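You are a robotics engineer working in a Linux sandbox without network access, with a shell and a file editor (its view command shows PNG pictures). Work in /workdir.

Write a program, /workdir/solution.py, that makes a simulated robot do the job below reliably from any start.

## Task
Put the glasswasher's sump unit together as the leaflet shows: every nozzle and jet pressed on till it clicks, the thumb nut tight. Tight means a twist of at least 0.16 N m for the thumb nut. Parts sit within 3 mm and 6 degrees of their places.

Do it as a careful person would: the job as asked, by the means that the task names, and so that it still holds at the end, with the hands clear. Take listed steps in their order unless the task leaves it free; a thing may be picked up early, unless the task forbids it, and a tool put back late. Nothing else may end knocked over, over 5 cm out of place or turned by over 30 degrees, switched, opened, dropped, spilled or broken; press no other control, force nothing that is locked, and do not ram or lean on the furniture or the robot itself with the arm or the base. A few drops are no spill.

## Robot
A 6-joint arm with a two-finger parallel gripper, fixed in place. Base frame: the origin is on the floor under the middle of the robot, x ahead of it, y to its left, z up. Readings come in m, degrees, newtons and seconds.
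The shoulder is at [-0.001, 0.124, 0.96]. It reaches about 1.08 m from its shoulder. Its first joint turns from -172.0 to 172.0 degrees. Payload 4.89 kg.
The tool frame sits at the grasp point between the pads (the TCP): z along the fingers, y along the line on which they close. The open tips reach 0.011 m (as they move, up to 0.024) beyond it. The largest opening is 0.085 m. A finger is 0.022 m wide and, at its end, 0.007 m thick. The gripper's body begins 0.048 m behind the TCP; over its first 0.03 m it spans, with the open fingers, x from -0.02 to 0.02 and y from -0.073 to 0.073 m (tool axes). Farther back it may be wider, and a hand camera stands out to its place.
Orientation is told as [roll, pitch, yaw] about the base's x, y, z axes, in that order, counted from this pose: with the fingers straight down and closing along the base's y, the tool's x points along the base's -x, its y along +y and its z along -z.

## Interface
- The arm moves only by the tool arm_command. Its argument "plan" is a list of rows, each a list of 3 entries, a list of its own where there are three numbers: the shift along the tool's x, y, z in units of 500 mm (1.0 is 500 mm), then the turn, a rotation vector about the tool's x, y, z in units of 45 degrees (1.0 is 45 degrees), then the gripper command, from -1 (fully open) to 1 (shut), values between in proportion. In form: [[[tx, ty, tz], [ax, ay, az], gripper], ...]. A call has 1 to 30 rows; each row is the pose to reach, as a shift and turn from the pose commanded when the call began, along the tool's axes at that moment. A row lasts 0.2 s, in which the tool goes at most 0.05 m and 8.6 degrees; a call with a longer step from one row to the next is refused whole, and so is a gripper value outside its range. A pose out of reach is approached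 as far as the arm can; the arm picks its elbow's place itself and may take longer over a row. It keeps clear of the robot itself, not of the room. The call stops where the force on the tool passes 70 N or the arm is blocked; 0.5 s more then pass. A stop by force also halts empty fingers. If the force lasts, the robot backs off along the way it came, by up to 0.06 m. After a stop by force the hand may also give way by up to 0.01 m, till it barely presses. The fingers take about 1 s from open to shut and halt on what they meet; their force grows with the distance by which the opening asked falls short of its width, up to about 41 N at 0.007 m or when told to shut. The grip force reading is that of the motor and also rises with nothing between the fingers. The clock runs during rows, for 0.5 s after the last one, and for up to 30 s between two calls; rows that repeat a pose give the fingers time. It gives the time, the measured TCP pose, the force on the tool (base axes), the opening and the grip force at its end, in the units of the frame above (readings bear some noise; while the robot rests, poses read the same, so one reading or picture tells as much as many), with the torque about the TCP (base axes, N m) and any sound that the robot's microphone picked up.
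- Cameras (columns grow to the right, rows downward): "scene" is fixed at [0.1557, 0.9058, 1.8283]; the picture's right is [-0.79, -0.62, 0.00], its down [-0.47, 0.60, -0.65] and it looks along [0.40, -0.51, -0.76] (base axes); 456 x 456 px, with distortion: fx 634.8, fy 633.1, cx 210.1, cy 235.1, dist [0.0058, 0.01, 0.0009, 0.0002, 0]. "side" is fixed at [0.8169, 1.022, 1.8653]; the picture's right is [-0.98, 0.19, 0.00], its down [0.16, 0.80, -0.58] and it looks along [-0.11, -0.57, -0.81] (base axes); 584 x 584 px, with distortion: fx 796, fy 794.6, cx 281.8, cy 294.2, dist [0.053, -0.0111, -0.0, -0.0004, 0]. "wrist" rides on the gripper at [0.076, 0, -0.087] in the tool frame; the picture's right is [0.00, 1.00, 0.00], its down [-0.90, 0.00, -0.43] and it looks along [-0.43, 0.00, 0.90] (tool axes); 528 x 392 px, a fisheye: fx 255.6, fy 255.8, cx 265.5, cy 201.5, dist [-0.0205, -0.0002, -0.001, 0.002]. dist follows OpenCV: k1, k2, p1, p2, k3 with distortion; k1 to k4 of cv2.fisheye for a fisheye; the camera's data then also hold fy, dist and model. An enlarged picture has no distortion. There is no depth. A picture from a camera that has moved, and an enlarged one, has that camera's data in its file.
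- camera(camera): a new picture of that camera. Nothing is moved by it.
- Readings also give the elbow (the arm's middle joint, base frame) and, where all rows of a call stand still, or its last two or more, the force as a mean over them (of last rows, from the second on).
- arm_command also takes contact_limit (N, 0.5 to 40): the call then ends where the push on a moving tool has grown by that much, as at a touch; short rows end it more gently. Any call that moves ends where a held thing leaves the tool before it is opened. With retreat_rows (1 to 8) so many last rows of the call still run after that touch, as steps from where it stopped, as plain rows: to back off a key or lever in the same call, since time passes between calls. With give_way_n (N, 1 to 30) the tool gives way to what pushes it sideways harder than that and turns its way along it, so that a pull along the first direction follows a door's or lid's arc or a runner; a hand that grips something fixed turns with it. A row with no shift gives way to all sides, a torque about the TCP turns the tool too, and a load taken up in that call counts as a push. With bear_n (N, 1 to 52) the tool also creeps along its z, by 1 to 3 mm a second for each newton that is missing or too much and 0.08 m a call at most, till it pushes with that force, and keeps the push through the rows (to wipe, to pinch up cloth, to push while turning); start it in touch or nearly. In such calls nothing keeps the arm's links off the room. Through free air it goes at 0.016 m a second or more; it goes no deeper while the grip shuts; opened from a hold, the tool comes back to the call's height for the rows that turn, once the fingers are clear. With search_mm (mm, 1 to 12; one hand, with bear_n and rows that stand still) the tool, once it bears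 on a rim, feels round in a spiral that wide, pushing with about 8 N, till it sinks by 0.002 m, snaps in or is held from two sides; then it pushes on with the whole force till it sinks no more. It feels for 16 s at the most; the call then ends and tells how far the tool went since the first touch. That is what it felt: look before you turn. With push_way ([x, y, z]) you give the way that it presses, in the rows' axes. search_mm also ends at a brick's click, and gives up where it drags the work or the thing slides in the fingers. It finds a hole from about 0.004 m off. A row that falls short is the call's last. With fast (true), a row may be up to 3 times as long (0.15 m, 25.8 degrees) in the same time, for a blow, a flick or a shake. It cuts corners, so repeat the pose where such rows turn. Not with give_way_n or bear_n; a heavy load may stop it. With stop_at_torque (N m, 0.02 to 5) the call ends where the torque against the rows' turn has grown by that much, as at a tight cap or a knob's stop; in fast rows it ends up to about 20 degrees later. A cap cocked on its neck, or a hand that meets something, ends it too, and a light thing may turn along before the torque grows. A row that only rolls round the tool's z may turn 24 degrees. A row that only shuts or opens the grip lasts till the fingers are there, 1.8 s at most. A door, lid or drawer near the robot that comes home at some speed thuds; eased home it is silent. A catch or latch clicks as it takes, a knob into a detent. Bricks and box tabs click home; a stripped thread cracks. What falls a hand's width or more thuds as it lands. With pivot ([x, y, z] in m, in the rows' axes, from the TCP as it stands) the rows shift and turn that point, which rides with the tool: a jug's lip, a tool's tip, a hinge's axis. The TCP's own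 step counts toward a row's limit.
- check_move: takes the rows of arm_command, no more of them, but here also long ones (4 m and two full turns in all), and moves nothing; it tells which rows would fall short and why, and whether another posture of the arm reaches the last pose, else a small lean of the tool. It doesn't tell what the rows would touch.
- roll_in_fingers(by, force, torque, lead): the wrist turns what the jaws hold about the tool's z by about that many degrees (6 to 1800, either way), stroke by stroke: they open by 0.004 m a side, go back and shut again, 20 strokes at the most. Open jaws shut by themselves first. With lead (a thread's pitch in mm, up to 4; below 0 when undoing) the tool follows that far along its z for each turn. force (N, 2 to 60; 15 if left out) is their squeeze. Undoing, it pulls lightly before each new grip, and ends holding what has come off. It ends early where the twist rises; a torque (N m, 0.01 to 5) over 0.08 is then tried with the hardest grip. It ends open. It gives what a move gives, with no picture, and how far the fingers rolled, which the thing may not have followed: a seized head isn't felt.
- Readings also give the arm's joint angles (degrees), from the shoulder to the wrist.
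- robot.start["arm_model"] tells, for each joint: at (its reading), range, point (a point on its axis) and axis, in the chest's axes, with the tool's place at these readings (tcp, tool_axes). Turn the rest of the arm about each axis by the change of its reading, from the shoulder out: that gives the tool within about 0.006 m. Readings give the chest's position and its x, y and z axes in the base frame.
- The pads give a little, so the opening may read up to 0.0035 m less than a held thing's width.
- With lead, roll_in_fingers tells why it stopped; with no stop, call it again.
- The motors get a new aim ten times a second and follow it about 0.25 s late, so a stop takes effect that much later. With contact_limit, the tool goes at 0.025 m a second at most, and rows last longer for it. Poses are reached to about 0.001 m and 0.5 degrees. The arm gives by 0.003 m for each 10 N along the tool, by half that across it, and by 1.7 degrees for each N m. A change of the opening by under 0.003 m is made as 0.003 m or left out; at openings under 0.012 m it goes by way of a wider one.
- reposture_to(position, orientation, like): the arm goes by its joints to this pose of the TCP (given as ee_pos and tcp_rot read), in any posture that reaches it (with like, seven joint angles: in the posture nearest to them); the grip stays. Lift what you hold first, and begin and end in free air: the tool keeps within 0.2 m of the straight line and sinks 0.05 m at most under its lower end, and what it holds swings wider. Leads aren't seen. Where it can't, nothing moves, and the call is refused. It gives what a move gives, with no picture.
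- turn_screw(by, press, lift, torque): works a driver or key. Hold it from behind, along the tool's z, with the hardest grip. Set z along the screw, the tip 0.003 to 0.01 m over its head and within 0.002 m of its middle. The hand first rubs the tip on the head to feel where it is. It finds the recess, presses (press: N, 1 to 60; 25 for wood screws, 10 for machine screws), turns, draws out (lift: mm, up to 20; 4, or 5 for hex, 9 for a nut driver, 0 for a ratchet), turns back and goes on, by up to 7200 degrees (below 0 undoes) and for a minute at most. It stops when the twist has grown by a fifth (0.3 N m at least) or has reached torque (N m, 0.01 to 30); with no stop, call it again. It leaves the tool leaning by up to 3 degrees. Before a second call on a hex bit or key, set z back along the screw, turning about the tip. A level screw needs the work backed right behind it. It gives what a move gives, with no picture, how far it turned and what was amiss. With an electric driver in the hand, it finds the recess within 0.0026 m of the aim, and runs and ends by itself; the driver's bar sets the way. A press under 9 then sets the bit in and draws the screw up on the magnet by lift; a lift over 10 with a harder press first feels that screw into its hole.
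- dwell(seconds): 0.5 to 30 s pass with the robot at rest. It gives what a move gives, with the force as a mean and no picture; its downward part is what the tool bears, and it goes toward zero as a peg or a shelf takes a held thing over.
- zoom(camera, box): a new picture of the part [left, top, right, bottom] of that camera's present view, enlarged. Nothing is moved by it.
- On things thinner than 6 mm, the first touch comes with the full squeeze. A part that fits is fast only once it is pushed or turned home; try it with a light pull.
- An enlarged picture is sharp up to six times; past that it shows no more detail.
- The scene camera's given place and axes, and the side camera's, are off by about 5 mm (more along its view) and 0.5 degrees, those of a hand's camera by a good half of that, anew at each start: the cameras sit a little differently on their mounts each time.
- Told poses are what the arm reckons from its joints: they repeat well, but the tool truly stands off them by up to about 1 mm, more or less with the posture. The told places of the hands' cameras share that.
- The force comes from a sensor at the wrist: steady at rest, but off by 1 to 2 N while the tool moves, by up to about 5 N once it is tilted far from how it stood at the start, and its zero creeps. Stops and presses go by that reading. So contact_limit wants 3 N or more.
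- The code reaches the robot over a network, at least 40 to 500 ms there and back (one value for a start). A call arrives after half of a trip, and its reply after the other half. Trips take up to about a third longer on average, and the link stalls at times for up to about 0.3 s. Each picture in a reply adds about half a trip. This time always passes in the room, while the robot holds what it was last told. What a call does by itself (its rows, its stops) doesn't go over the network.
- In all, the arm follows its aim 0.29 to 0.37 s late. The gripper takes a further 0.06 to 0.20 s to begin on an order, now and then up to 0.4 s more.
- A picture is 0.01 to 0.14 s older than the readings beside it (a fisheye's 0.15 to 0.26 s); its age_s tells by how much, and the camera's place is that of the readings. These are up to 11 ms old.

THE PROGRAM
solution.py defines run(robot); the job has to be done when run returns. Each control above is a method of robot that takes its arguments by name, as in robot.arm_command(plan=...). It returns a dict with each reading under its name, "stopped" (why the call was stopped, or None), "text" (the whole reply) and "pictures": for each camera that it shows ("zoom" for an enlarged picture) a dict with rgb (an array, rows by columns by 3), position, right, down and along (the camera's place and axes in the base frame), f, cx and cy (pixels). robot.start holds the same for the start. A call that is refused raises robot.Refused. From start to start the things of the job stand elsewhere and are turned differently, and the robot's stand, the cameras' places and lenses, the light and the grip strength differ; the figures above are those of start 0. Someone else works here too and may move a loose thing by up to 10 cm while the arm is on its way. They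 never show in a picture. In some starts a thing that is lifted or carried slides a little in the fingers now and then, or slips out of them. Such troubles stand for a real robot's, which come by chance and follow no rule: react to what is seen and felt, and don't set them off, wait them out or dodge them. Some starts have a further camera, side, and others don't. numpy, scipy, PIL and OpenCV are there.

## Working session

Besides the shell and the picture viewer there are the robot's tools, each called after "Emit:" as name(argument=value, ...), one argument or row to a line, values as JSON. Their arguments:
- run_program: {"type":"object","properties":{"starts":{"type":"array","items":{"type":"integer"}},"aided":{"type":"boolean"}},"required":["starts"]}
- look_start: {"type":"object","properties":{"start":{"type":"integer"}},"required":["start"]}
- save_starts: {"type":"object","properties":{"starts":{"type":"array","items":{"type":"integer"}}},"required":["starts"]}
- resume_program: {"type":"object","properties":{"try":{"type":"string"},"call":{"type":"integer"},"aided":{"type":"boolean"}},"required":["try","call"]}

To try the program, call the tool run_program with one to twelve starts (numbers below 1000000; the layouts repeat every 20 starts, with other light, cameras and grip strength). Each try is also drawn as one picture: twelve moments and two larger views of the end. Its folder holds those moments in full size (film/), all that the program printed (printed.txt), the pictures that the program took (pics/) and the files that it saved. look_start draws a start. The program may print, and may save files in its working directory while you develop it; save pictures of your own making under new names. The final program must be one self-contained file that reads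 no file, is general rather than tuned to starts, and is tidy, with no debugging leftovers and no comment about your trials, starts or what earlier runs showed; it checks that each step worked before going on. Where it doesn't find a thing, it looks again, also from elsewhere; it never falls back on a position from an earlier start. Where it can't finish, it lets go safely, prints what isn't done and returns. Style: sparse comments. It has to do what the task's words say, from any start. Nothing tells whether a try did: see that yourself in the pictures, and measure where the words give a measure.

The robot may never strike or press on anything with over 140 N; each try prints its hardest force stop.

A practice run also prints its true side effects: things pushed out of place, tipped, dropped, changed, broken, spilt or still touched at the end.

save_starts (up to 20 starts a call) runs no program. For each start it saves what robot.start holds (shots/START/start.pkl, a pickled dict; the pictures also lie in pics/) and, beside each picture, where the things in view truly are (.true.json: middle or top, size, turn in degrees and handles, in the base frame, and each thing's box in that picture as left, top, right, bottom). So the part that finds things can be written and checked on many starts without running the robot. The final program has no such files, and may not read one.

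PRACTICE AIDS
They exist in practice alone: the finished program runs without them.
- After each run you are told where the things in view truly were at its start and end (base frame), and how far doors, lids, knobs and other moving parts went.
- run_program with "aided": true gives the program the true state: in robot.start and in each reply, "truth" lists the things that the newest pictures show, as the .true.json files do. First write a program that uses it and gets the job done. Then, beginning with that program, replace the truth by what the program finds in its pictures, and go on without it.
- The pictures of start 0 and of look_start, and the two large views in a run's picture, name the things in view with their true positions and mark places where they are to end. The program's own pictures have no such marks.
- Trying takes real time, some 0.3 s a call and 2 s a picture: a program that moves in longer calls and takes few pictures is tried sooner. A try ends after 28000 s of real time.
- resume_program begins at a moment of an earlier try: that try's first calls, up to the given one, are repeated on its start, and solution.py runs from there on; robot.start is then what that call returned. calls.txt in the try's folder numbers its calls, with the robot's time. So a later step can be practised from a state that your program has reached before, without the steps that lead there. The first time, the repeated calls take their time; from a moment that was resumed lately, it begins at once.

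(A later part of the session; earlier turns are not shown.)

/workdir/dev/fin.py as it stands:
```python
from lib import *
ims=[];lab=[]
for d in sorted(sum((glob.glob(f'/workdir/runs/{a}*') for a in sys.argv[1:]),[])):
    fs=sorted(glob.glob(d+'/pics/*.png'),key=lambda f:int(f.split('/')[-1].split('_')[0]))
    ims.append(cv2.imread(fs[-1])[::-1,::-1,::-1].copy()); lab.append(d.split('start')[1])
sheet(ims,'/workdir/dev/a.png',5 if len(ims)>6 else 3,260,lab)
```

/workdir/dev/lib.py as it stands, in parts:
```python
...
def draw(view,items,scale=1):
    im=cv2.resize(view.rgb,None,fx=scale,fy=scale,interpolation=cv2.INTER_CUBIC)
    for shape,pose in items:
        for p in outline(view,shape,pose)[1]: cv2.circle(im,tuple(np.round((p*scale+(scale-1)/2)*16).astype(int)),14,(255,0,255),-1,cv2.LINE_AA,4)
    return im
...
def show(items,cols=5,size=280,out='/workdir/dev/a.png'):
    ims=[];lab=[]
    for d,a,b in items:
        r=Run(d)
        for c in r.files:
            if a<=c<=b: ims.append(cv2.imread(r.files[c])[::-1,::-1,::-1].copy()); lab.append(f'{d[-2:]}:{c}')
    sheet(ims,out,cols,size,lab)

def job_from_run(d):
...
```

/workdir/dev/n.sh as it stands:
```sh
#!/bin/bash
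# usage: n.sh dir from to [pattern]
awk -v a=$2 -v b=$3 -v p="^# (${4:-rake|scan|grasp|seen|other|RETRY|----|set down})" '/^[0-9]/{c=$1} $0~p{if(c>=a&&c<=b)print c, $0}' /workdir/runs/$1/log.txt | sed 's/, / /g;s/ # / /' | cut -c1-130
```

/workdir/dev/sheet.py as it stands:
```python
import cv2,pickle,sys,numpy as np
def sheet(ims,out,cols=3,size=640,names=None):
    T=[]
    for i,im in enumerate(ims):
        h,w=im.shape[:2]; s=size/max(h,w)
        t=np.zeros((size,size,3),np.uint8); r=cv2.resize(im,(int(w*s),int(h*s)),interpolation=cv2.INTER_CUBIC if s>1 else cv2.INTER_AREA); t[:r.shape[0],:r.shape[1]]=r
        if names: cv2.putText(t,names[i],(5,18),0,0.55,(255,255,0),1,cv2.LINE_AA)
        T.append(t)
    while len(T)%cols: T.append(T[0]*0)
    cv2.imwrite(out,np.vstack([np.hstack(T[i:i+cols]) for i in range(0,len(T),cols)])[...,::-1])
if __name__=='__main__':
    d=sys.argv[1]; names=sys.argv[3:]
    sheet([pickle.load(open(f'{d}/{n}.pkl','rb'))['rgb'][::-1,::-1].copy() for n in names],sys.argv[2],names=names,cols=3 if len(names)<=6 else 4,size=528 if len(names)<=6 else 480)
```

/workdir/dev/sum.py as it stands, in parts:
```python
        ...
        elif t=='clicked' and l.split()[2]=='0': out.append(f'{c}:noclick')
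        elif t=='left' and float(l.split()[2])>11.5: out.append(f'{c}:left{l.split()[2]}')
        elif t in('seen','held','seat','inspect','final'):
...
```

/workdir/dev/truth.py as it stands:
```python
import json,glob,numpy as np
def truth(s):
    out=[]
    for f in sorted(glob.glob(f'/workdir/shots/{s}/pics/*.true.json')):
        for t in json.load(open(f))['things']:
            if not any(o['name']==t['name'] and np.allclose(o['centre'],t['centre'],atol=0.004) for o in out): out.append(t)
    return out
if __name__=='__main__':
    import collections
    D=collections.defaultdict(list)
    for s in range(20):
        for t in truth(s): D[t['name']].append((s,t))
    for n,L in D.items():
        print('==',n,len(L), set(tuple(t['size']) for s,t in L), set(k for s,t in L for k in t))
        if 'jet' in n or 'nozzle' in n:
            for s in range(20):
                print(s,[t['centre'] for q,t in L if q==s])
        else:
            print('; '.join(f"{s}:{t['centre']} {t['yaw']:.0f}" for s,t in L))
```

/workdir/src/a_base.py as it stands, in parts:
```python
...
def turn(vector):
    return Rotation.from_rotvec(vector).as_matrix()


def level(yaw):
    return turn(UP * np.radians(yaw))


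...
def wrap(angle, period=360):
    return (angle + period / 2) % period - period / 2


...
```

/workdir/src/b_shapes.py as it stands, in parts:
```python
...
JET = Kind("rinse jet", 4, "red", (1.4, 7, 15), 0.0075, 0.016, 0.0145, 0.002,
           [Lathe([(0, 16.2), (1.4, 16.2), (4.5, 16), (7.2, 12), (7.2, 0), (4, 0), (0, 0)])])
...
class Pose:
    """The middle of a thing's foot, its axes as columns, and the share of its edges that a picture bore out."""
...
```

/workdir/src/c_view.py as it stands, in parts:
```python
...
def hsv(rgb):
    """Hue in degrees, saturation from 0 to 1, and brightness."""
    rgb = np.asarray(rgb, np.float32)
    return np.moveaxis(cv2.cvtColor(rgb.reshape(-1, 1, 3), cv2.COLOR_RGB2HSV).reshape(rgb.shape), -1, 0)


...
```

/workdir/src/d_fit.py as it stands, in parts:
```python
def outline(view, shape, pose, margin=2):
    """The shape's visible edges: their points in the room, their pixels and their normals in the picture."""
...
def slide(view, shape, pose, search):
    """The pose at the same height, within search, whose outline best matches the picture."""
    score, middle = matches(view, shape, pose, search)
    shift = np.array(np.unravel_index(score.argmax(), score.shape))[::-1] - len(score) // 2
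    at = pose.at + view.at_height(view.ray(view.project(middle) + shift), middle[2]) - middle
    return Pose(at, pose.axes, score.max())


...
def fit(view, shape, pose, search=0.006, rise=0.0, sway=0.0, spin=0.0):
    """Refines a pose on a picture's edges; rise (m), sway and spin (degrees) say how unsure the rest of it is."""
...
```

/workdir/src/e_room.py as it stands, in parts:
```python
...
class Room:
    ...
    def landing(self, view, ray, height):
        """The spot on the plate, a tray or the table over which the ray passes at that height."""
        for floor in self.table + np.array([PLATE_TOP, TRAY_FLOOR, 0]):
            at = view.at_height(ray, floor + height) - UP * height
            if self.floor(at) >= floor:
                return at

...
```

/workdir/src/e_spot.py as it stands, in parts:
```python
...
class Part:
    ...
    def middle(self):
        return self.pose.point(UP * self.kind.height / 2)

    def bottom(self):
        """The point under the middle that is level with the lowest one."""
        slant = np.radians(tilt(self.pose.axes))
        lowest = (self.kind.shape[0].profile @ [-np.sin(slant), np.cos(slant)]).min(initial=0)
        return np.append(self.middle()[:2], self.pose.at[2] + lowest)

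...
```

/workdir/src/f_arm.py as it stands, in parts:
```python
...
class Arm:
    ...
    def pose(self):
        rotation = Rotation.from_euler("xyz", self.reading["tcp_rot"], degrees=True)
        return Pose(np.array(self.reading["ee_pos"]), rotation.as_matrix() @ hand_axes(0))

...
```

View /workdir/dev/a.png

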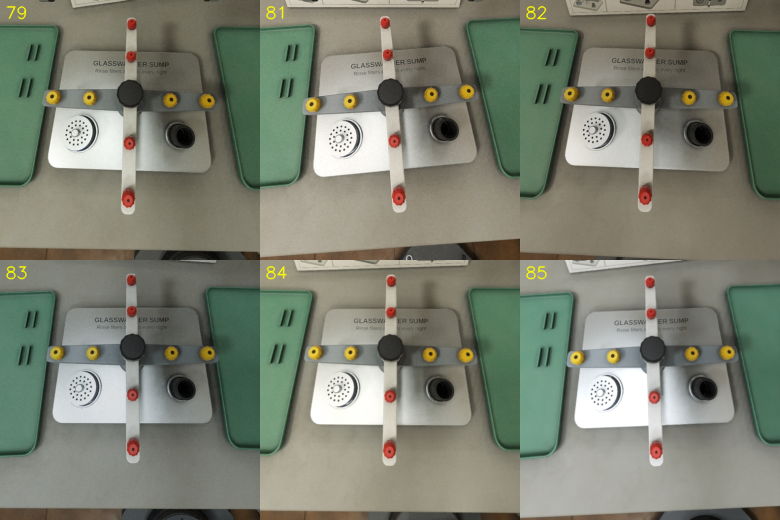

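Emit:
run_program(
  starts=[86,87,88,89,90,91,92,93],
)

```text
start 86: the program ran to its end; ended at 1255 s after 618 calls; force stops 0; side effects: none; picture: runs/046_start86/film.png
truly, at the start (base frame, m): sump plate middle [0.621, 0.151, 0.799], turned -90.0 degrees; fine filter middle [0.725, -0.094, 0.744], turned -90.0 degrees; scrap strainer middle [0.862, -0.217, 0.74], turned -150.0 degrees; overflow pipe middle [0.719, -0.232, 0.751], turned -90.0 degrees; bearing ring middle [0.712, 0.358, 0.736], turned -90.0 degrees; wash arm middle [0.627, 0.492, 0.739], turned 180.0 degrees; spacer bush middle [0.786, 0.293, 0.728], turned -17.0 degrees; rinse arm middle [0.627, 0.424, 0.737], turned 180.0 degrees; bearing ring middle [0.637, 0.358, 0.736], turned -90.0 degrees; wash nozzle middle [0.587, -0.081, 0.734], turned -90.0 degrees; wash nozzle middle [0.44, 0.103, 0.728], turned -95.0 degrees; wash nozzle middle [0.75, -0.314, 0.728], turned 11.0 degrees; wash nozzle middle [0.433, 0.054, 0.728], turned -163.0 degrees; rinse jet middle [0.49, -0.308, 0.728], turned -54.0 degrees; rinse jet middle [0.487, -0.212, 0.734], turned -15.0 degrees; rinse jet middle [0.488, -0.154, 0.734], turned -164.0 degrees
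truly, at the end (base frame, m): sump plate middle [0.621, 0.151, 0.799], turned -90.0 degrees; fine filter middle [0.571, 0.236, 0.76], turned -40.0 degrees; scrap strainer middle [0.572, 0.237, 0.774], turned -119.0 degrees; overflow pipe middle [0.572, 0.066, 0.767], turned -90.0 degrees; bearing ring middle [0.621, 0.151, 0.862], turned -90.0 degrees; wash arm middle [0.621, 0.151, 0.813], turned 90.0 degrees; spacer bush middle [0.621, 0.151, 0.832], turned 32.0 degrees; rinse arm middle [0.621, 0.151, 0.851], turned -180.0 degrees; bearing ring middle [0.621, 0.151, 0.797], turned -90.0 degrees; wash nozzle middle [0.621, 0.036, 0.826], turned -101.0 degrees; wash nozzle middle [0.621, 0.091, 0.826], turned 105.0 degrees; wash nozzle middle [0.62, 0.266, 0.827], turned 154.0 degrees; wash nozzle middle [0.62, 0.211, 0.826], turned -63.0 degrees; rinse jet middle [0.729, 0.152, 0.862], turned 22.0 degrees; rinse jet middle [0.676, 0.151, 0.862], turned 123.0 degrees; rinse jet middle [0.566, 0.151, 0.862], turned -134.0 degrees
Trying again: the rinse arm slipped out of the fingers
Trying again: the rinse jet slipped out of the fingers
Trying again: the rinse jet doesn't lie as it seemed
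Trying again: the rinse jet doesn't lie as it seemed
Trying again: the rinse jet doesn't lie as it seemed
Trying again: the rinse jet doesn't lie as it seemed
Trying again: the rinse jet doesn't lie as it seemed
Trying again: the rinse jet doesn't lie as it seemed
Trying again: the rinse jet doesn't lie as it seemed
Trying again: the rinse jet doesn't lie as it seemed
Trying again: the rinse jet doesn't lie as it seemed
Trying again: the rinse jet doesn't lie as it seemed
Trying again: the rinse jet doesn't lie as it seemed
Trying again: the rinse jet doesn't lie as it seemed
Trying again: the rinse jet doesn't lie as it seemed
Trying again: the rinse jet doesn't lie as it seemed
Trying again: the rinse jet slipped out of the fingers

start 87: the program ran to its end; ended at 967 s after 508 calls; force stops 0; side effects: none; picture: runs/046_start87/film.png
truly, at the start (base frame, m): sump plate middle [0.617, 0.134, 0.799], turned -90.0 degrees; fine filter middle [0.725, -0.094, 0.744], turned -90.0 degrees; scrap strainer middle [0.634, -0.328, 0.74], turned 22.0 degrees; overflow pipe middle [0.762, 0.102, 0.745], turned -17.0 degrees; bearing ring middle [0.698, 0.359, 0.736], turned -87.0 degrees; wash arm middle [0.606, 0.488, 0.739], turned -177.0 degrees; spacer bush middle [0.746, 0.379, 0.734], turned -67.0 degrees; rinse arm middle [0.61, 0.42, 0.737], turned -177.0 degrees; bearing ring middle [0.623, 0.355, 0.736], turned -87.0 degrees; wash nozzle middle [0.819, -0.21, 0.728], turned 138.0 degrees; wash nozzle middle [0.458, 0.012, 0.728], turned -173.0 degrees; wash nozzle middle [0.441, -0.148, 0.728], turned 139.0 degrees; wash nozzle middle [0.475, -0.316, 0.728], turned 172.0 degrees; rinse jet middle [0.523, -0.37, 0.728], turned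 -63.0 degrees; rinse jet middle [0.508, -0.196, 0.734], turned 136.0 degrees; rinse jet middle [0.479, 0.052, 0.728], turned 178.0 degrees
truly, at the end (base frame, m): sump plate middle [0.617, 0.134, 0.799], turned -90.0 degrees; fine filter middle [0.568, 0.219, 0.76], turned -40.0 degrees; scrap strainer middle [0.568, 0.22, 0.774], turned 82.0 degrees; overflow pipe middle [0.567, 0.049, 0.767], turned -48.0 degrees; bearing ring middle [0.617, 0.134, 0.862], turned -97.0 degrees; wash arm middle [0.616, 0.134, 0.813], turned 90.0 degrees; spacer bush middle [0.617, 0.134, 0.832], turned -78.0 degrees; rinse arm middle [0.618, 0.134, 0.851], turned -179.0 degrees; bearing ring middle [0.616, 0.134, 0.797], turned -109.0 degrees; wash nozzle middle [0.616, 0.019, 0.826], turned 79.0 degrees; wash nozzle middle [0.616, 0.074, 0.827], turned 59.0 degrees; wash nozzle middle [0.617, 0.194, 0.826], turned -130.0 degrees; wash nozzle middle [0.617, 0.249, 0.826], turned -88.0 degrees; rinse jet middle [0.726, 0.135, 0.862], turned -4.0 degrees; rinse jet middle [0.673, 0.135, 0.862], turned 138.0 degrees; rinse jet middle [0.563, 0.133, 0.862], turned 159.0 degrees
Trying again: the overflow pipe isn't where it was

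start 88: the program ran to its end; ended at 1074 s after 495 calls; force stops 0; side effects: none; picture: runs/046_start88/film.png
truly, at the start (base frame, m): sump plate middle [0.686, -0.402, 0.799], turned -135.0 degrees; fine filter middle [0.592, -0.634, 0.744], turned -135.0 degrees; scrap strainer middle [0.633, -0.833, 0.74], turned 164.0 degrees; overflow pipe middle [0.377, -0.768, 0.745], turned 26.0 degrees; bearing ring middle [0.891, -0.313, 0.736], turned -135.0 degrees; wash arm middle [0.925, -0.158, 0.739], turned 135.0 degrees; spacer bush middle [0.726, -0.179, 0.734], turned -85.0 degrees; rinse arm middle [0.877, -0.206, 0.737], turned 135.0 degrees; bearing ring middle [0.838, -0.26, 0.736], turned -135.0 degrees; wash nozzle middle [0.742, -0.555, 0.728], turned -130.0 degrees; wash nozzle middle [0.626, -0.244, 0.728], turned 69.0 degrees; wash nozzle middle [0.451, -0.378, 0.728], turned 8.0 degrees; wash nozzle middle [0.297, -0.719, 0.728], turned 11.0 degrees; rinse jet middle [0.817, -0.477, 0.728], turned -2.0 degrees; rinse jet middle [0.422, -0.404, 0.728], turned -36.0 degrees; rinse jet middle [0.242, -0.654, 0.728], turned 50.0 degrees
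truly, at the end (base frame, m): sump plate middle [0.686, -0.402, 0.799], turned -135.0 degrees; fine filter middle [0.711, -0.307, 0.76], turned -93.0 degrees; scrap strainer middle [0.711, -0.307, 0.774], turned -170.0 degrees; overflow pipe middle [0.59, -0.428, 0.767], turned 82.0 degrees; bearing ring middle [0.686, -0.402, 0.862], turned -140.0 degrees; wash arm middle [0.685, -0.402, 0.813], turned 45.0 degrees; spacer bush middle [0.685, -0.402, 0.832], turned -110.0 degrees; rinse arm middle [0.686, -0.403, 0.851], turned 135.0 degrees; bearing ring middle [0.685, -0.402, 0.797], turned -151.0 degrees; wash nozzle middle [0.643, -0.444, 0.826], turned 146.0 degrees; wash nozzle middle [0.727, -0.359, 0.827], turned 156.0 degrees; wash nozzle middle [0.604, -0.484, 0.826], turned -9.0 degrees; wash nozzle middle [0.766, -0.32, 0.826], turned 145.0 degrees; rinse jet middle [0.725, -0.442, 0.862], turned -2.0 degrees; rinse jet middle [0.609, -0.327, 0.862], turned -21.0 degrees; rinse jet middle [0.762, -0.479, 0.862], turned 94.0 degrees

start 89: the program ran to its end; ended at 976 s after 502 calls; force stops 0; side effects: none; picture: runs/046_start89/film.png
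truly, at the start (base frame, m): sump plate middle [0.664, 0.045, 0.799], turned -90.0 degrees; fine filter middle [0.775, -0.194, 0.744], turned -90.0 degrees; scrap strainer middle [0.753, -0.424, 0.74], turned 83.0 degrees; overflow pipe middle [0.955, -0.311, 0.745], turned 18.0 degrees; bearing ring middle [0.759, 0.258, 0.736], turned -95.0 degrees; wash arm middle [0.685, 0.398, 0.739], turned 175.0 degrees; spacer bush middle [0.511, 0.092, 0.728], turned -160.0 degrees; rinse arm middle [0.679, 0.33, 0.737], turned 175.0 degrees; bearing ring middle [0.684, 0.264, 0.736], turned -95.0 degrees; wash nozzle middle [0.491, -0.308, 0.728], turned 23.0 degrees; wash nozzle middle [0.542, -0.156, 0.734], turned 45.0 degrees; wash nozzle middle [0.568, -0.401, 0.728], turned -168.0 degrees; wash nozzle middle [0.624, -0.436, 0.728], turned 36.0 degrees; rinse jet middle [0.492, -0.09, 0.728], turned 68.0 degrees; rinse jet middle [0.522, -0.011, 0.728], turned 103.0 degrees; rinse jet middle [0.546, -0.208, 0.734], turned -71.0 degrees
truly, at the end (base frame, m): sump plate middle [0.664, 0.044, 0.799], turned -90.0 degrees; fine filter middle [0.614, 0.129, 0.76], turned -79.0 degrees; scrap strainer middle [0.614, 0.129, 0.774], turned 123.0 degrees; overflow pipe middle [0.614, -0.041, 0.767], turned 28.0 degrees; bearing ring middle [0.664, 0.044, 0.862], turned -106.0 degrees; wash arm middle [0.663, 0.045, 0.813], turned 91.0 degrees; spacer bush middle [0.663, 0.044, 0.832], turned -169.0 degrees; rinse arm middle [0.665, 0.044, 0.851], turned -180.0 degrees; bearing ring middle [0.663, 0.045, 0.797], turned -117.0 degrees; wash nozzle middle [0.662, 0.105, 0.826], turned 114.0 degrees; wash nozzle middle [0.664, -0.015, 0.826], turned -57.0 degrees;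 wash nozzle middle [0.665, -0.071, 0.826], turned 158.0 degrees; wash nozzle middle [0.661, 0.16, 0.826], turned 177.0 degrees; rinse jet middle [0.72, 0.045, 0.862], turned 88.0 degrees; rinse jet middle [0.61, 0.044, 0.862], turned -177.0 degrees; rinse jet middle [0.557, 0.044, 0.862], turned -69.0 degrees
Trying again: the fingers didn't get the wash nozzle
Trying again: the wash nozzle doesn't lie as it seemed

start 90: the program ran to its end; ended at 946 s after 494 calls; force stops 0; side effects: none; picture: runs/046_start90/film.png
truly, at the start (base frame, m): sump plate middle [0.667, 0.084, 0.799], turned -90.0 degrees; fine filter middle [0.775, -0.144, 0.744], turned -90.0 degrees; scrap strainer middle [0.775, -0.218, 0.746], turned -90.0 degrees; overflow pipe middle [0.683, -0.376, 0.745], turned -101.0 degrees; bearing ring middle [0.757, 0.307, 0.736], turned -93.0 degrees; wash arm middle [0.679, 0.446, 0.739], turned 177.0 degrees; spacer bush middle [0.504, 0.106, 0.728], turned 157.0 degrees; rinse arm middle [0.676, 0.378, 0.737], turned 177.0 degrees; bearing ring middle [0.682, 0.311, 0.736], turned -93.0 degrees; wash nozzle middle [0.49, -0.182, 0.728], turned -117.0 degrees; wash nozzle middle [0.48, -0.243, 0.728], turned 130.0 degrees; wash nozzle middle [0.629, -0.359, 0.728], turned -16.0 degrees; wash nozzle middle [0.908, -0.297, 0.728], turned 38.0 degrees; rinse jet middle [0.849, 0.119, 0.728], turned -96.0 degrees; rinse jet middle [0.493, 0.047, 0.728], turned -114.0 degrees; rinse jet middle [0.591, -0.378, 0.728], turned -57.0 degrees
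truly, at the end (base frame, m): sump plate middle [0.667, 0.084, 0.799], turned -90.0 degrees; fine filter middle [0.617, 0.169, 0.76], turned -61.0 degrees; scrap strainer middle [0.617, 0.169, 0.774], turned -70.0 degrees; overflow pipe middle [0.617, -0.001, 0.767], turned -71.0 degrees; bearing ring middle [0.667, 0.084, 0.862], turned -104.0 degrees; wash arm middle [0.667, 0.084, 0.813], turned 90.0 degrees; spacer bush middle [0.667, 0.084, 0.832], turned 156.0 degrees; rinse arm middle [0.666, 0.084, 0.851], turned 180.0 degrees; bearing ring middle [0.667, 0.084, 0.797], turned -115.0 degrees; wash nozzle middle [0.666, 0.024, 0.826], turned 164.0 degrees; wash nozzle middle [0.667, 0.144, 0.826], turned -141.0 degrees; wash nozzle middle [0.666, -0.031, 0.826], turned -22.0 degrees; wash nozzle middle [0.667, 0.199, 0.826], turned 18.0 degrees; rinse jet middle [0.721, 0.084, 0.862], turned -86.0 degrees; rinse jet middle [0.611, 0.084, 0.862], turned -104.0 degrees; rinse jet middle [0.774, 0.084, 0.862], turned -2.0 degrees
Trying again: the fine filter isn't where it was

start 91: the program ran to its end; ended at 1100 s after 503 calls; force stops 0; side effects: none; picture: runs/046_start91/film.png
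truly, at the start (base frame, m): sump plate middle [0.617, 0.134, 0.799], turned -90.0 degrees; fine filter middle [0.725, -0.094, 0.744], turned -90.0 degrees; scrap strainer middle [0.785, 0.105, 0.74], turned 66.0 degrees; overflow pipe middle [0.719, -0.232, 0.751], turned -90.0 degrees; bearing ring middle [0.708, 0.343, 0.736], turned -90.0 degrees; wash arm middle [0.622, 0.477, 0.739], turned -180.0 degrees; spacer bush middle [0.754, 0.355, 0.734], turned 18.0 degrees; rinse arm middle [0.623, 0.409, 0.737], turned -180.0 degrees; bearing ring middle [0.633, 0.343, 0.736], turned -90.0 degrees; wash nozzle middle [0.43, -0.09, 0.728], turned 154.0 degrees; wash nozzle middle [0.588, -0.358, 0.728], turned -99.0 degrees; wash nozzle middle [0.841, -0.23, 0.728], turned -16.0 degrees; wash nozzle middle [0.436, -0.275, 0.728], turned -15.0 degrees; rinse jet middle [0.443, -0.187, 0.728], turned 116.0 degrees; rinse jet middle [0.482, -0.009, 0.728], turned 79.0 degrees; rinse jet middle [0.432, 0.039, 0.728], turned 8.0 degrees
truly, at the end (base frame, m): sump plate middle [0.641, 0.116, 0.799], turned -90.0 degrees; fine filter middle [0.591, 0.201, 0.76], turned -40.0 degrees; scrap strainer middle [0.591, 0.2, 0.774], turned 76.0 degrees; overflow pipe middle [0.592, 0.031, 0.767], turned -90.0 degrees; bearing ring middle [0.642, 0.116, 0.862], turned -100.0 degrees; wash arm middle [0.641, 0.116, 0.813], turned 90.0 degrees; spacer bush middle [0.641, 0.116, 0.832], turned 7.0 degrees; rinse arm middle [0.642, 0.116, 0.851], turned 180.0 degrees; bearing ring middle [0.641, 0.116, 0.797], turned -111.0 degrees; wash nozzle middle [0.64, 0.056, 0.826], turned 64.0 degrees; wash nozzle middle [0.642, 0.231, 0.826], turned 46.0 degrees; wash nozzle middle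 [0.641, 0.176, 0.826], turned 112.0 degrees; wash nozzle middle [0.64, 0.001, 0.827], turned 66.0 degrees; rinse jet middle [0.534, 0.116, 0.862], turned 116.0 degrees; rinse jet middle [0.587, 0.116, 0.862], turned 138.0 degrees; rinse jet middle [0.697, 0.116, 0.862], turned 18.0 degrees

start 92: the program ran to its end; ended at 920 s after 483 calls; force stops 0; side effects: none; picture: runs/046_start92/film.png
truly, at the start (base frame, m): sump plate middle [0.567, 0.234, 0.799], turned -90.0 degrees; fine filter middle [0.675, 0.006, 0.744], turned -90.0 degrees; scrap strainer middle [0.675, -0.068, 0.746], turned -90.0 degrees; overflow pipe middle [0.669, -0.132, 0.751], turned -90.0 degrees; bearing ring middle [0.672, 0.455, 0.736], turned -91.0 degrees; wash arm middle [0.59, 0.59, 0.739], turned 179.0 degrees; spacer bush middle [0.723, 0.265, 0.728], turned -166.0 degrees; rinse arm middle [0.589, 0.522, 0.737], turned 179.0 degrees; bearing ring middle [0.597, 0.456, 0.736], turned -91.0 degrees; wash nozzle middle [0.784, -0.102, 0.728], turned 163.0 degrees; wash nozzle middle [0.655, -0.23, 0.728], turned -92.0 degrees; wash nozzle middle [0.419, 0.25, 0.728], turned 26.0 degrees; wash nozzle middle [0.618, -0.215, 0.728], turned 76.0 degrees; rinse jet middle [0.394, 0.009, 0.728], turned 5.0 degrees; rinse jet middle [0.384, 0.049, 0.728], turned 115.0 degrees; rinse jet middle [0.415, 0.184, 0.728], turned 25.0 degrees
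truly, at the end (base frame, m): sump plate middle [0.567, 0.234, 0.799], turned -90.0 degrees; fine filter middle [0.516, 0.318, 0.76], turned -49.0 degrees; scrap strainer middle [0.517, 0.319, 0.774], turned -50.0 degrees; overflow pipe middle [0.517, 0.149, 0.767], turned -59.0 degrees; bearing ring middle [0.567, 0.233, 0.862], turned -102.0 degrees; wash arm middle [0.566, 0.234, 0.813], turned 90.0 degrees; spacer bush middle [0.566, 0.234, 0.832], turned -165.0 degrees; rinse arm middle [0.567, 0.233, 0.851], turned 180.0 degrees; bearing ring middle [0.566, 0.234, 0.797], turned -91.0 degrees; wash nozzle middle [0.566, 0.294, 0.826], turned -87.0 degrees; wash nozzle middle [0.566, 0.349, 0.827], turned 36.0 degrees; wash nozzle middle [0.567, 0.174, 0.826], turned -72.0 degrees; wash nozzle middle [0.567, 0.119, 0.826], turned 35.0 degrees; rinse jet middle [0.459, 0.233, 0.862], turned 20.0 degrees; rinse jet middle [0.622, 0.233, 0.862], turned 165.0 degrees; rinse jet middle [0.512, 0.233, 0.862], turned 115.0 degrees
Trying again: the fine filter doesn't lie as it seemed
Trying again: the fine filter isn't where it was

start 93: the program ran to its end; ended at 984 s after 475 calls; force stops 0; side effects: none; picture: runs/046_start93/film.png
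truly, at the start (base frame, m): sump plate middle [0.556, -0.051, 0.799], turned -90.0 degrees; fine filter middle [0.675, -0.294, 0.744], turned -90.0 degrees; scrap strainer middle [0.614, -0.539, 0.74], turned -111.0 degrees; overflow pipe middle [0.399, -0.333, 0.745], turned 154.0 degrees; bearing ring middle [0.687, 0.166, 0.736], turned -88.0 degrees; wash arm middle [0.596, 0.296, 0.739], turned -178.0 degrees; spacer bush middle [0.473, 0.128, 0.734], turned -131.0 degrees; rinse arm middle [0.599, 0.228, 0.737], turned -178.0 degrees; bearing ring middle [0.612, 0.162, 0.736], turned -88.0 degrees; wash nozzle middle [0.745, -0.003, 0.728], turned 157.0 degrees; wash nozzle middle [0.742, -0.088, 0.728], turned -104.0 degrees; wash nozzle middle [0.414, -0.185, 0.728], turned -19.0 degrees; wash nozzle middle [0.79, -0.5, 0.728], turned -42.0 degrees; rinse jet middle [0.835, -0.354, 0.728], turned 163.0 degrees; rinse jet middle [0.383, -0.096, 0.728], turned 79.0 degrees; rinse jet middle [0.458, -0.433, 0.734], turned 17.0 degrees
truly, at the end (base frame, m): sump plate middle [0.556, -0.051, 0.799], turned -90.0 degrees; fine filter middle [0.506, 0.034, 0.76], turned -70.0 degrees; scrap strainer middle [0.506, 0.034, 0.774], turned -72.0 degrees; overflow pipe middle [0.506, -0.136, 0.767], turned -176.0 degrees; bearing ring middle [0.556, -0.051, 0.862], turned -108.0 degrees; wash arm middle [0.555, -0.051, 0.813], turned 90.0 degrees; spacer bush middle [0.555, -0.051, 0.832], turned -152.0 degrees; rinse arm middle [0.555, -0.051, 0.851], turned 180.0 degrees; bearing ring middle [0.556, -0.051, 0.797], turned -107.0 degrees; wash nozzle middle [0.554, -0.166, 0.826], turned 75.0 degrees; wash nozzle middle [0.555, -0.111, 0.826], turned 175.0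 degrees; wash nozzle middle [0.556, 0.009, 0.826], turned 71.0 degrees; wash nozzle middle [0.556, 0.064, 0.826], turned -83.0 degrees; rinse jet middle [0.447, -0.051, 0.862], turned -127.0 degrees; rinse jet middle [0.5, -0.051, 0.862], turned 89.0 degrees; rinse jet middle [0.61, -0.051, 0.862], turned 37.0 degrees
```

```bash
cd /workdir/dev && sed -i "s/        elif t=='set': out.append.*/        elif t=='set' and float(l.split()[4])>3: out.append(f\"{c}:set({cur}{l[10:]})\")/; s/elif t=='left' and float(l.split()\[2\])>11.5/elif t=='left' and 11.5<float(l.split()[2])<40/" sum.py && python3 fin.py 046; python3 sum.py 046
```

```text
== 046_start86 232:held(nozzle 0.67 [-0.7 0.0 -1.5] [0.0 3.8 -0.0]); 283:!rinse arm slipped out of the fingers; 343:nut proud 0.1; 400:!rinse jet slipped out of the fingers; 410:set(jet 60 78 29.3); 421:!rinse jet doesn't lie as it seemed; 425:!rinse jet doesn't lie as it seemed; 431:seen(jet 0.47 [5.1 -10.8 -0.6]); 456:seen(jet 0.47 [5.2 -9.7 -1.2]); 538:!rinse jet slipped out of the fingers; 600:held(jet 0.6 [6.4 -0.1 -6.6] [0.6 5.6 0.0]); 618:askew [0.0 -0.0]; (:!rinsejetdoesn'tlieasitseemed x14); (:seen(jet) x3) 
== 046_start87 33:seen(pipe 0.05 [-1.8 5.5 0.0]); 33:!overflow pipe isn't where it was; 339:nut proud 0.0; 508:askew [0.4 -0.4] 
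== 046_start88 59:held(filter 0.81 [0.2 -0.2 -2.8] [0.0 0.3 -0.0]); 329:nut proud 0.5; 495:askew [-0.2 -0.2] 
== 046_start89 151:!fingers didn't get the wash nozzle; 157:!wash nozzle doesn't lie as it seemed; 292:held(nozzle 0.76 [-0.6 0.1 1.8] [-0.7 -0.8 -0.2]); 384:nut proud 0.7; 502:askew [-0.3 0.5] 
== 046_start90 50:seen(filter 0.13 [-9.4 -0.3 -0.0]); 50:!fine filter isn't where it was; 355:nut proud 0.1; 494:askew [-0.4 -0.4] 
== 046_start91 223:noclick; 225:held(nozzle 0.63 [-1.9 -0.1 -2.5] [0.4 -9.0 -0.0]); 225:depth 6.5; 230:inspect(nozzle 0.39 [-5.0 -3.9 8.0]); 371:nut proud 0.0; 503:askew [-0.1 -0.4] 
== 046_start92 51:!fine filter doesn't lie as it seemed; 54:seen(filter 0.07 [-3.1 -6.7 0.0]); 54:!fine filter isn't where it was; 366:nut proud -0.3; 381:held(jet 0.64 [3.0 -0.2 -2.8] [-0.2 2.3 0.0]); 483:askew [-0.0 0.3] 
== 046_start93 277:left21.4; 279:left22.5; 330:nut proud 0.0; 475:askew [0.1 -0.2] 
```

View /workdir/dev/a.png

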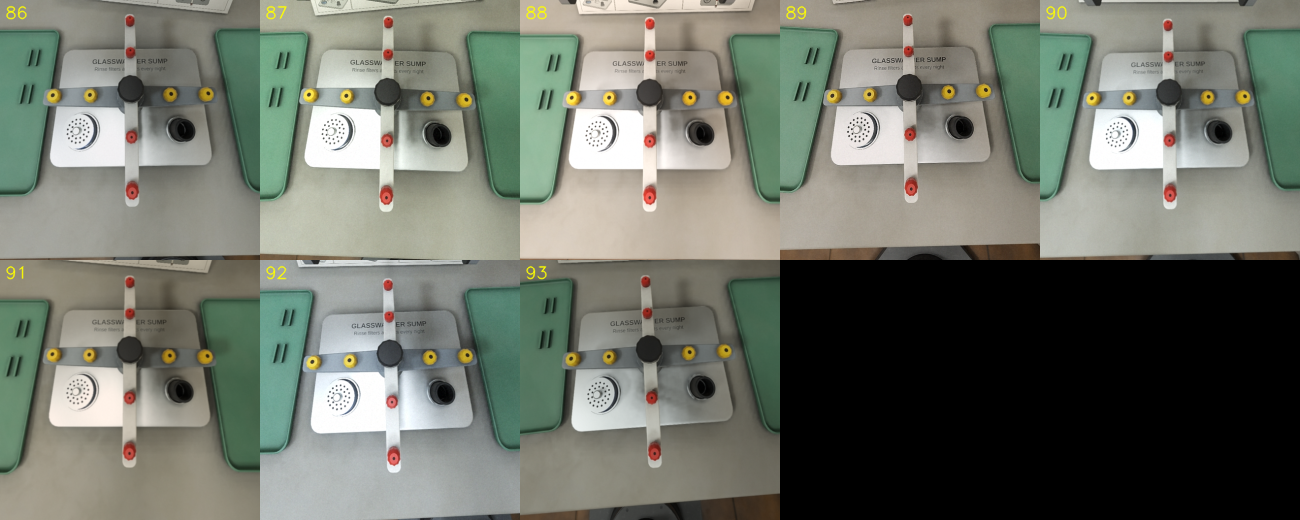

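```bash
cd /workdir/dev && ./n.sh 046_start86 400 440; python3 -c "
from lib import *
show([('046_start86',402,436)],6,230,'/workdir/dev/b.png')"
```

```text
400 RETRY the rinse jet slipped out of the fingers
401 ---- rinse jet
404 scan rinse jet 1.69 q=0.86 at=[533.0 -193.4 742.1] d=[0.7 1.1 8.1] r=[0.0 -179.3 1.0]
404 grasp 42 [-5.0 0.0 19.0] 20.5
406 other q=0.71 at=[532.9 -193.0 742.4] d=[-0.3 0.0 0.2] r=[0.5 -0.3 -0.0]
406 seen q=0.73 at=[533.2 -193.1 742.2] d=[0.3 0.4 0.1] r=[0.0 -0.0 -0.0]
410 set down 60 78 29.3
416 ---- rinse jet
419 scan rinse jet 1.39 q=0.55 at=[551.0 -111.7 733.7] d=[-7.9 2.4 -0.3] r=[11.4 92.0 -11.3]
419 grasp 52 [0.0 -0.0 28.0] 29.0
421 other q=0.53 at=[559.3 -122.2 732.5] d=[8.1 -10.9 -1.2] r=[3.0 -7.9 86.3]
421 seen q=0.53 at=[559.3 -122.2 732.5] d=[8.3 -10.5 -1.2] r=[3.0 -7.9 86.3]
421 RETRY the rinse jet doesn't lie as it seemed
422 ---- rinse jet
422 grasp 18 [-4.0 0.0 24.0] 6.8
425 other q=0.61 at=[562.0 -104.4 731.1] d=[3.2 13.6 -1.4] r=[-22.6 -58.6 -164.3]
425 seen q=0.61 at=[562.0 -104.4 731.1] d=[2.6 17.8 -1.4] r=[-22.6 -58.6 -164.3]
425 RETRY the rinse jet doesn't lie as it seemed
426 ---- rinse jet
426 grasp 0 [-5.0 0.0 21.0] 42.9
428 other q=0.56 at=[551.4 -110.8 733.2] d=[-10.2 -3.9 2.1] r=[47.3 21.8 84.0]
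428 seen q=0.56 at=[551.4 -110.8 733.2] d=[-10.5 -6.3 2.1] r=[47.3 21.8 84.0]
428 RETRY the rinse jet doesn't lie as it seemed
429 ---- rinse jet
429 grasp 52 [-0.0 -0.0 29.0] 28.2
431 other q=0.47 at=[556.5 -121.6 732.6] d=[5.3 -10.2 -0.6] r=[2.9 -3.7 86.3]
431 seen q=0.47 at=[556.5 -121.6 732.6] d=[5.1 -10.8 -0.6] r=[2.9 -3.7 86.3]
431 RETRY the rinse jet doesn't lie as it seemed
432 ---- rinse jet
432 grasp 10 [-6.0 0.0 22.0] 17.7
435 other q=0.62 at=[565.6 -117.5 732.0] d=[9.5 0.2 -0.5] r=[2.8 -1.8 86.3]
435 seen q=0.62 at=[565.6 -117.5 732.0] d=[9.1 4.1 -0.6] r=[2.8 -1.8 86.3]
435 RETRY the rinse jet doesn't lie as it seemed
436 ---- rinse jet
436 grasp 25 [-2.0 -0.0 25.0] 29.4
438 other q=0.58 at=[552.2 -111.2 737.7] d=[-14.2 6.0 5.7] r=[-27.3 9.4 -172.4]
438 seen q=0.58 at=[552.2 -111.2 737.7] d=[-13.3 6.3 5.7] r=[-27.3 9.4 -172.4]
438 RETRY the rinse jet doesn't lie as it seemed
439 ---- rinse jet
439 grasp 52 [3.0 0.0 26.0] 30.3
```

View /workdir/dev/b.png

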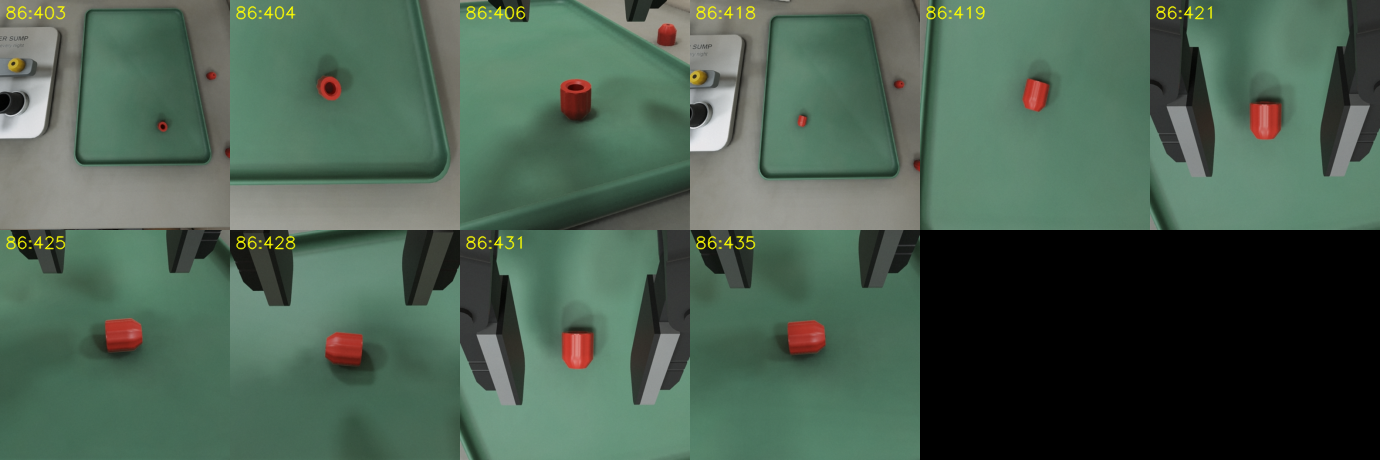

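```bash
cd /workdir && sed -n 1,100p src/d_fit.py; cat dev/t_rec.py
```

```text
def outline(view, shape, pose, margin=2):
    """The shape's visible edges: their points in the room, their pixels and their normals in the picture."""
    parts = [lathe.edges((view.eye - pose.at) @ pose.axes) for lathe in shape]
    points = pose.point(np.vstack([p for p, _ in parts]))
    pixels = view.project(points)
    along = unit(view.project(points + 1e-5 * np.vstack([t for _, t in parts]) @ pose.axes.T) - pixels)
    shown = view.shows(pixels, margin)
    return points[shown], pixels[shown], np.c_[along[:, 1], -along[:, 0]][shown]


def edge_field(image):
    """The direction of the edge at each pixel, as a doubled angle, weighted from 0 to 1 by its contrast."""
    image = np.log(image + 15)
    gx, gy = (cv2.Sobel(image, cv2.CV_32F, *order) / 8 for order in ((1, 0), (0, 1)))
    field = np.dstack([(gx * gx - gy * gy).sum(2), 2 * (gx * gy).sum(2)])
    size = np.sqrt(np.linalg.norm(field, axis=2, keepdims=True)) + 1e-6
    return field / (size * (size + 0.04))


def matches(view, shape, pose, search):
    """How well the outline matches the picture for each shift, in pixels, up to about search."""
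    points, pixels, normals = outline(view, shape, pose)
    if len(points) < 20:
        return np.zeros((1, 1), np.float32), pose.at
    middle = points.mean(0)
    span = int(np.clip(search * view.focal[0] / ((middle - view.eye) @ view.axes[2]), 2, 160))
    field = np.pad(view.edges, ((span, span + 1), (span, span + 1), (0, 0)))
    score = np.zeros((2 * span + 1, 2 * span + 1), np.float32)
    for (u, v), (nx, ny) in zip(np.round(pixels).astype(int), normals):
        score += field[v:v + 2 * span + 1, u:u + 2 * span + 1] @ np.float32([nx * nx - ny * ny, 2 * nx * ny])
    return score / len(points), middle


def agreement(view, shape, pose):
    """A stricter measure of a fit's quality, which heeds the directions of the edges."""
    return 2 * matches(view, shape, pose, 0)[0].max()


def slide(view, shape, pose, search):
    """The pose at the same height, within search, whose outline best matches the picture."""
    score, middle = matches(view, shape, pose, search)
    shift = np.array(np.unravel_index(score.argmax(), score.shape))[::-1] - len(score) // 2
    at = pose.at + view.at_height(view.ray(view.project(middle) + shift), middle[2]) - middle
    return Pose(at, pose.axes, score.max())


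def nearest_edges(view, pixels, normals, reach):
    """How far along each normal the picture has an edge, and how clear it is, from 0 to 1."""
    steps = np.arange(-reach - 1, reach + 1.1, 0.5)
    line = pixels[:, None] + steps[:, None] * normals[:, None]
    sideways = (normals[:, ::-1] * [1, -1])[:, None]
    profile = np.mean([sample(view.smooth, line + s * sideways) for s in (-1.5, 0, 1.5)], 0)
    slope = np.linalg.norm(profile[:, 2:] - profile[:, :-2], axis=2)
    before, here, after, steps = slope[:, :-2], slope[:, 1:-1], slope[:, 2:], steps[2:-2]
    peaks = here * (here >= before) * (here > after)
    nearest = np.arange(len(pixels)), np.argmax(np.sqrt(peaks) * np.exp(-0.5 * (steps / reach) ** 2), 1)
    fine = (before - after)[nearest] / np.minimum((before - 2 * here + after)[nearest], -1e-6)
    return steps[nearest[1]] + 0.25 * np.clip(fine, -1, 1), np.clip((peaks[nearest] - 1.5) / 3, 0, 1)


def fit(view, shape, pose, search=0.006, rise=0.0, sway=0.0, spin=0.0):
    """Refines a pose on a picture's edges; rise (m), sway and spin (degrees) say how unsure the rest of it is."""
    if search:
        pose = slide(view, shape, pose, search)
    doubt = np.maximum([0.01, 0.01, rise, *np.radians([sway, sway, spin])], 1e-7)
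    moved = np.zeros(6)
    for reach in (5, 4, 3, 2, 2, 2):
        points, pixels, normals = outline(view, shape, pose, reach + 2)
        if len(points) < 20:
            return Pose(pose.at, pose.axes)
        offsets, clear = nearest_edges(view, pixels, normals, reach)
        pivot = pose.point(UP * ((points.mean(0) - pose.at) @ pose.axes[:, 2]))
        nudges = [*np.eye(3), *(np.cross(axis, points - pivot) for axis in np.eye(3))]
        slopes = np.stack([((view.project(points + 1e-6 * n) - pixels) * normals).sum(1) for n in nudges], 1) * 1e6
        step = np.zeros(6)
        for _ in range(5):
            weights = 0.2 * clear / (1 + ((offsets - slopes @ step) / (0.3 * reach)) ** 2) ** 2
            step = np.linalg.solve(slopes.T * weights @ slopes + np.diag(doubt ** -2),
                                   slopes.T * weights @ offsets - moved / doubt ** 2)
        moved += step
        pose = pose.turned(pivot, turn(step[3:]), step[:3])
        pose.quality = np.mean(clear * (np.abs(offsets - slopes @ step) < 1.2))
    return pose


def best(poses):
    return max(poses, key=lambda pose: pose.quality)


def best_fit(view, shape, guesses, search, **doubts):
    """The best fit from several guesses."""
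    rough = sorted((slide(view, shape, guess, search) for guess in guesses), key=lambda pose: -pose.quality)
    return best(fit(view, shape, pose, 0, **doubts) for pose in rough[:10])


def fit_bar(view, shape, pose, rise):
    """Fits an arm that may be tipped, turned, and up to rise higher or lower: first its hub, then its pegs."""
    tops = [lathe.origin + UP * lathe.profile[:, 1].max() for lathe in shape]
    pitch, yaw = np.radians(np.mgrid[-16:16:0.7, -12:12:0.3].reshape(2, -1))
    turns = turn(np.c_[0 * yaw, pitch, yaw] @ pose.axes.T)
from lib import *
import time
cases=[('029_start43',62,[63,64],PIPE),('029_start43',48,[49,50],PIPE),('029_start43',56,[57],PIPE),('029_start59',48,[49,50],PIPE),('029_start59',52,[53],PIPE),('029_start58',49,[50,51,52],PIPE),('029_start58',61,[62],PIPE),('029_start55',360,[361],NUT),('029_start55',384,[385],NUT),('029_start55',374,[375],NUT),('029_start56',225,[225],RING),('029_start57',89,[90],STRAINER),('029_start58',157,[158],FILTER),('029_start55',554,[555],JET)]
ims=[];lab=[]
for d,w,cs,kind in cases:
    r,job=job_from_run(d); v=r.view(w); room=job.room
    mid=v.at_height(v.ray(np.array(v.rgb.shape[1::-1])/2),room.table)
    top=TopView(v,mid,0.24,True); cand=top.peaks(np.maximum(top.patches(kind),top.faces(kind)-0.3),0.15,2*kind.span()/MM)
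    cand=[(room.landing(v,ray,kind.height/2)+UP*kind.height/2,s) for ray,s in cand]
    for c in cs:
        if c not in r.files: continue
        z=r.view(c); at,s=min(cand,key=lambda a:np.linalg.norm(z.project(a[0])-np.array(z.rgb.shape[1::-1])/2))
        t=time.time(); p=recognise(z,room,kind,at); P=Part(kind,p)
        print(d[-2:],c,kind.name,f's={s:.2f} q={p.quality:.2f} tilt={tilt(p.axes):.0f}',np.round((P.middle()-at)*1000),round((P.bottom()[2]-room.table)*1000,1),f'{time.time()-t:.1f}s')
        ims.append(draw(z,[(kind.shape,p)]));lab.append(f'{d[-2:]}:{c} {p.quality:.2f}')
sheet(ims,'a.png',7,260,lab)
```

```bash
cd /workdir/dev && cat > t.py <<'E'
from lib import *
def overlap(view,kind,pose):
    hue,sat,val=hsv(view.smooth)
    painted=(np.abs(wrap(hue-{'red':2,'yellow':47,'blue':215}[kind.colour]))<20)&(sat>0.4)
    px=outline(view,kind.shape,pose)[1]
    if len(px)<20: return 0
    m=cv2.fillConvexPoly(np.zeros(hue.shape,np.uint8),cv2.convexHull(np.int32(px*16)),1,shift=4)
    near=cv2.dilate(m,np.ones((15,15)))>0; m=m>0
    return (m&painted).sum()/(m|painted&near).sum()
r,job=job_from_run('046_start86'); room=job.room; kind=JET; ims=[];lab=[]
for c in (419,421,425,428,431,435):
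    view=r.view(c); at=np.array([0.559,-0.114,0.733]); F=[]
    for yaw in range(0,360,15):
        part=Part(kind,Pose(np.zeros(3),level(yaw)@turn([0,np.pi/2,0])))
        under=room.landing(view,at-view.eye,(part.middle()-part.bottom())[2])
        g=slide(view,kind.shape,Pose(under-part.bottom(),part.pose.axes),0.012); q0=g.quality
        p=fit(view,kind.shape,g,0,rise=0.002,sway=10); F.append((yaw,q0,p.quality,overlap(view,kind,p),p))
    print(c,view.rgb.shape,*[f'[{y} {a*2:.2f} {b:.2f} {o:.2f}]' for y,a,b,o,p in sorted(F,key=lambda f:-f[2])[:3]+sorted(F,key=lambda f:-f[3])[:2]])
    ims.append(draw(view,[(kind.shape,max(F,key=lambda f:f[3])[4])],2)[::-1,::-1].copy()); lab.append(str(c))
    h=ims[-1].shape[0]; ims[-1]=ims[-1][int(h*.33):int(h*.67),int(h*.33):int(h*.67)].copy()
sheet(ims,'a.png',6,220,lab)
E
python3 t.py
```

```text
419 (528, 528, 3) [165 0.78 0.75 0.95] [255 0.41 0.71 0.83] [75 0.51 0.60 0.78] [165 0.78 0.75 0.95] [345 0.54 0.55 0.88]
421 (528, 528, 3) [165 0.57 0.56 0.96] [255 0.40 0.55 0.81] [75 0.46 0.48 0.76] [165 0.57 0.56 0.96] [0 0.32 0.35 0.87]
425 (528, 528, 3) [165 0.76 0.61 0.96] [345 0.59 0.47 0.88] [255 0.30 0.40 0.77] [165 0.76 0.61 0.96] [180 0.27 0.31 0.89]
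428 (528, 528, 3) [165 0.68 0.73 0.98] [345 0.58 0.60 0.89] [75 0.36 0.42 0.79] [165 0.68 0.73 0.98] [345 0.58 0.60 0.89]
431 (528, 528, 3) [165 0.56 0.58 0.97] [255 0.38 0.56 0.82] [75 0.46 0.47 0.76] [165 0.56 0.58 0.97] [150 0.29 0.32 0.86]
435 (528, 528, 3) [165 0.58 0.76 0.96] [345 0.57 0.57 0.89] [150 0.35 0.34 0.82] [165 0.58 0.76 0.96] [345 0.57 0.57 0.89]
```

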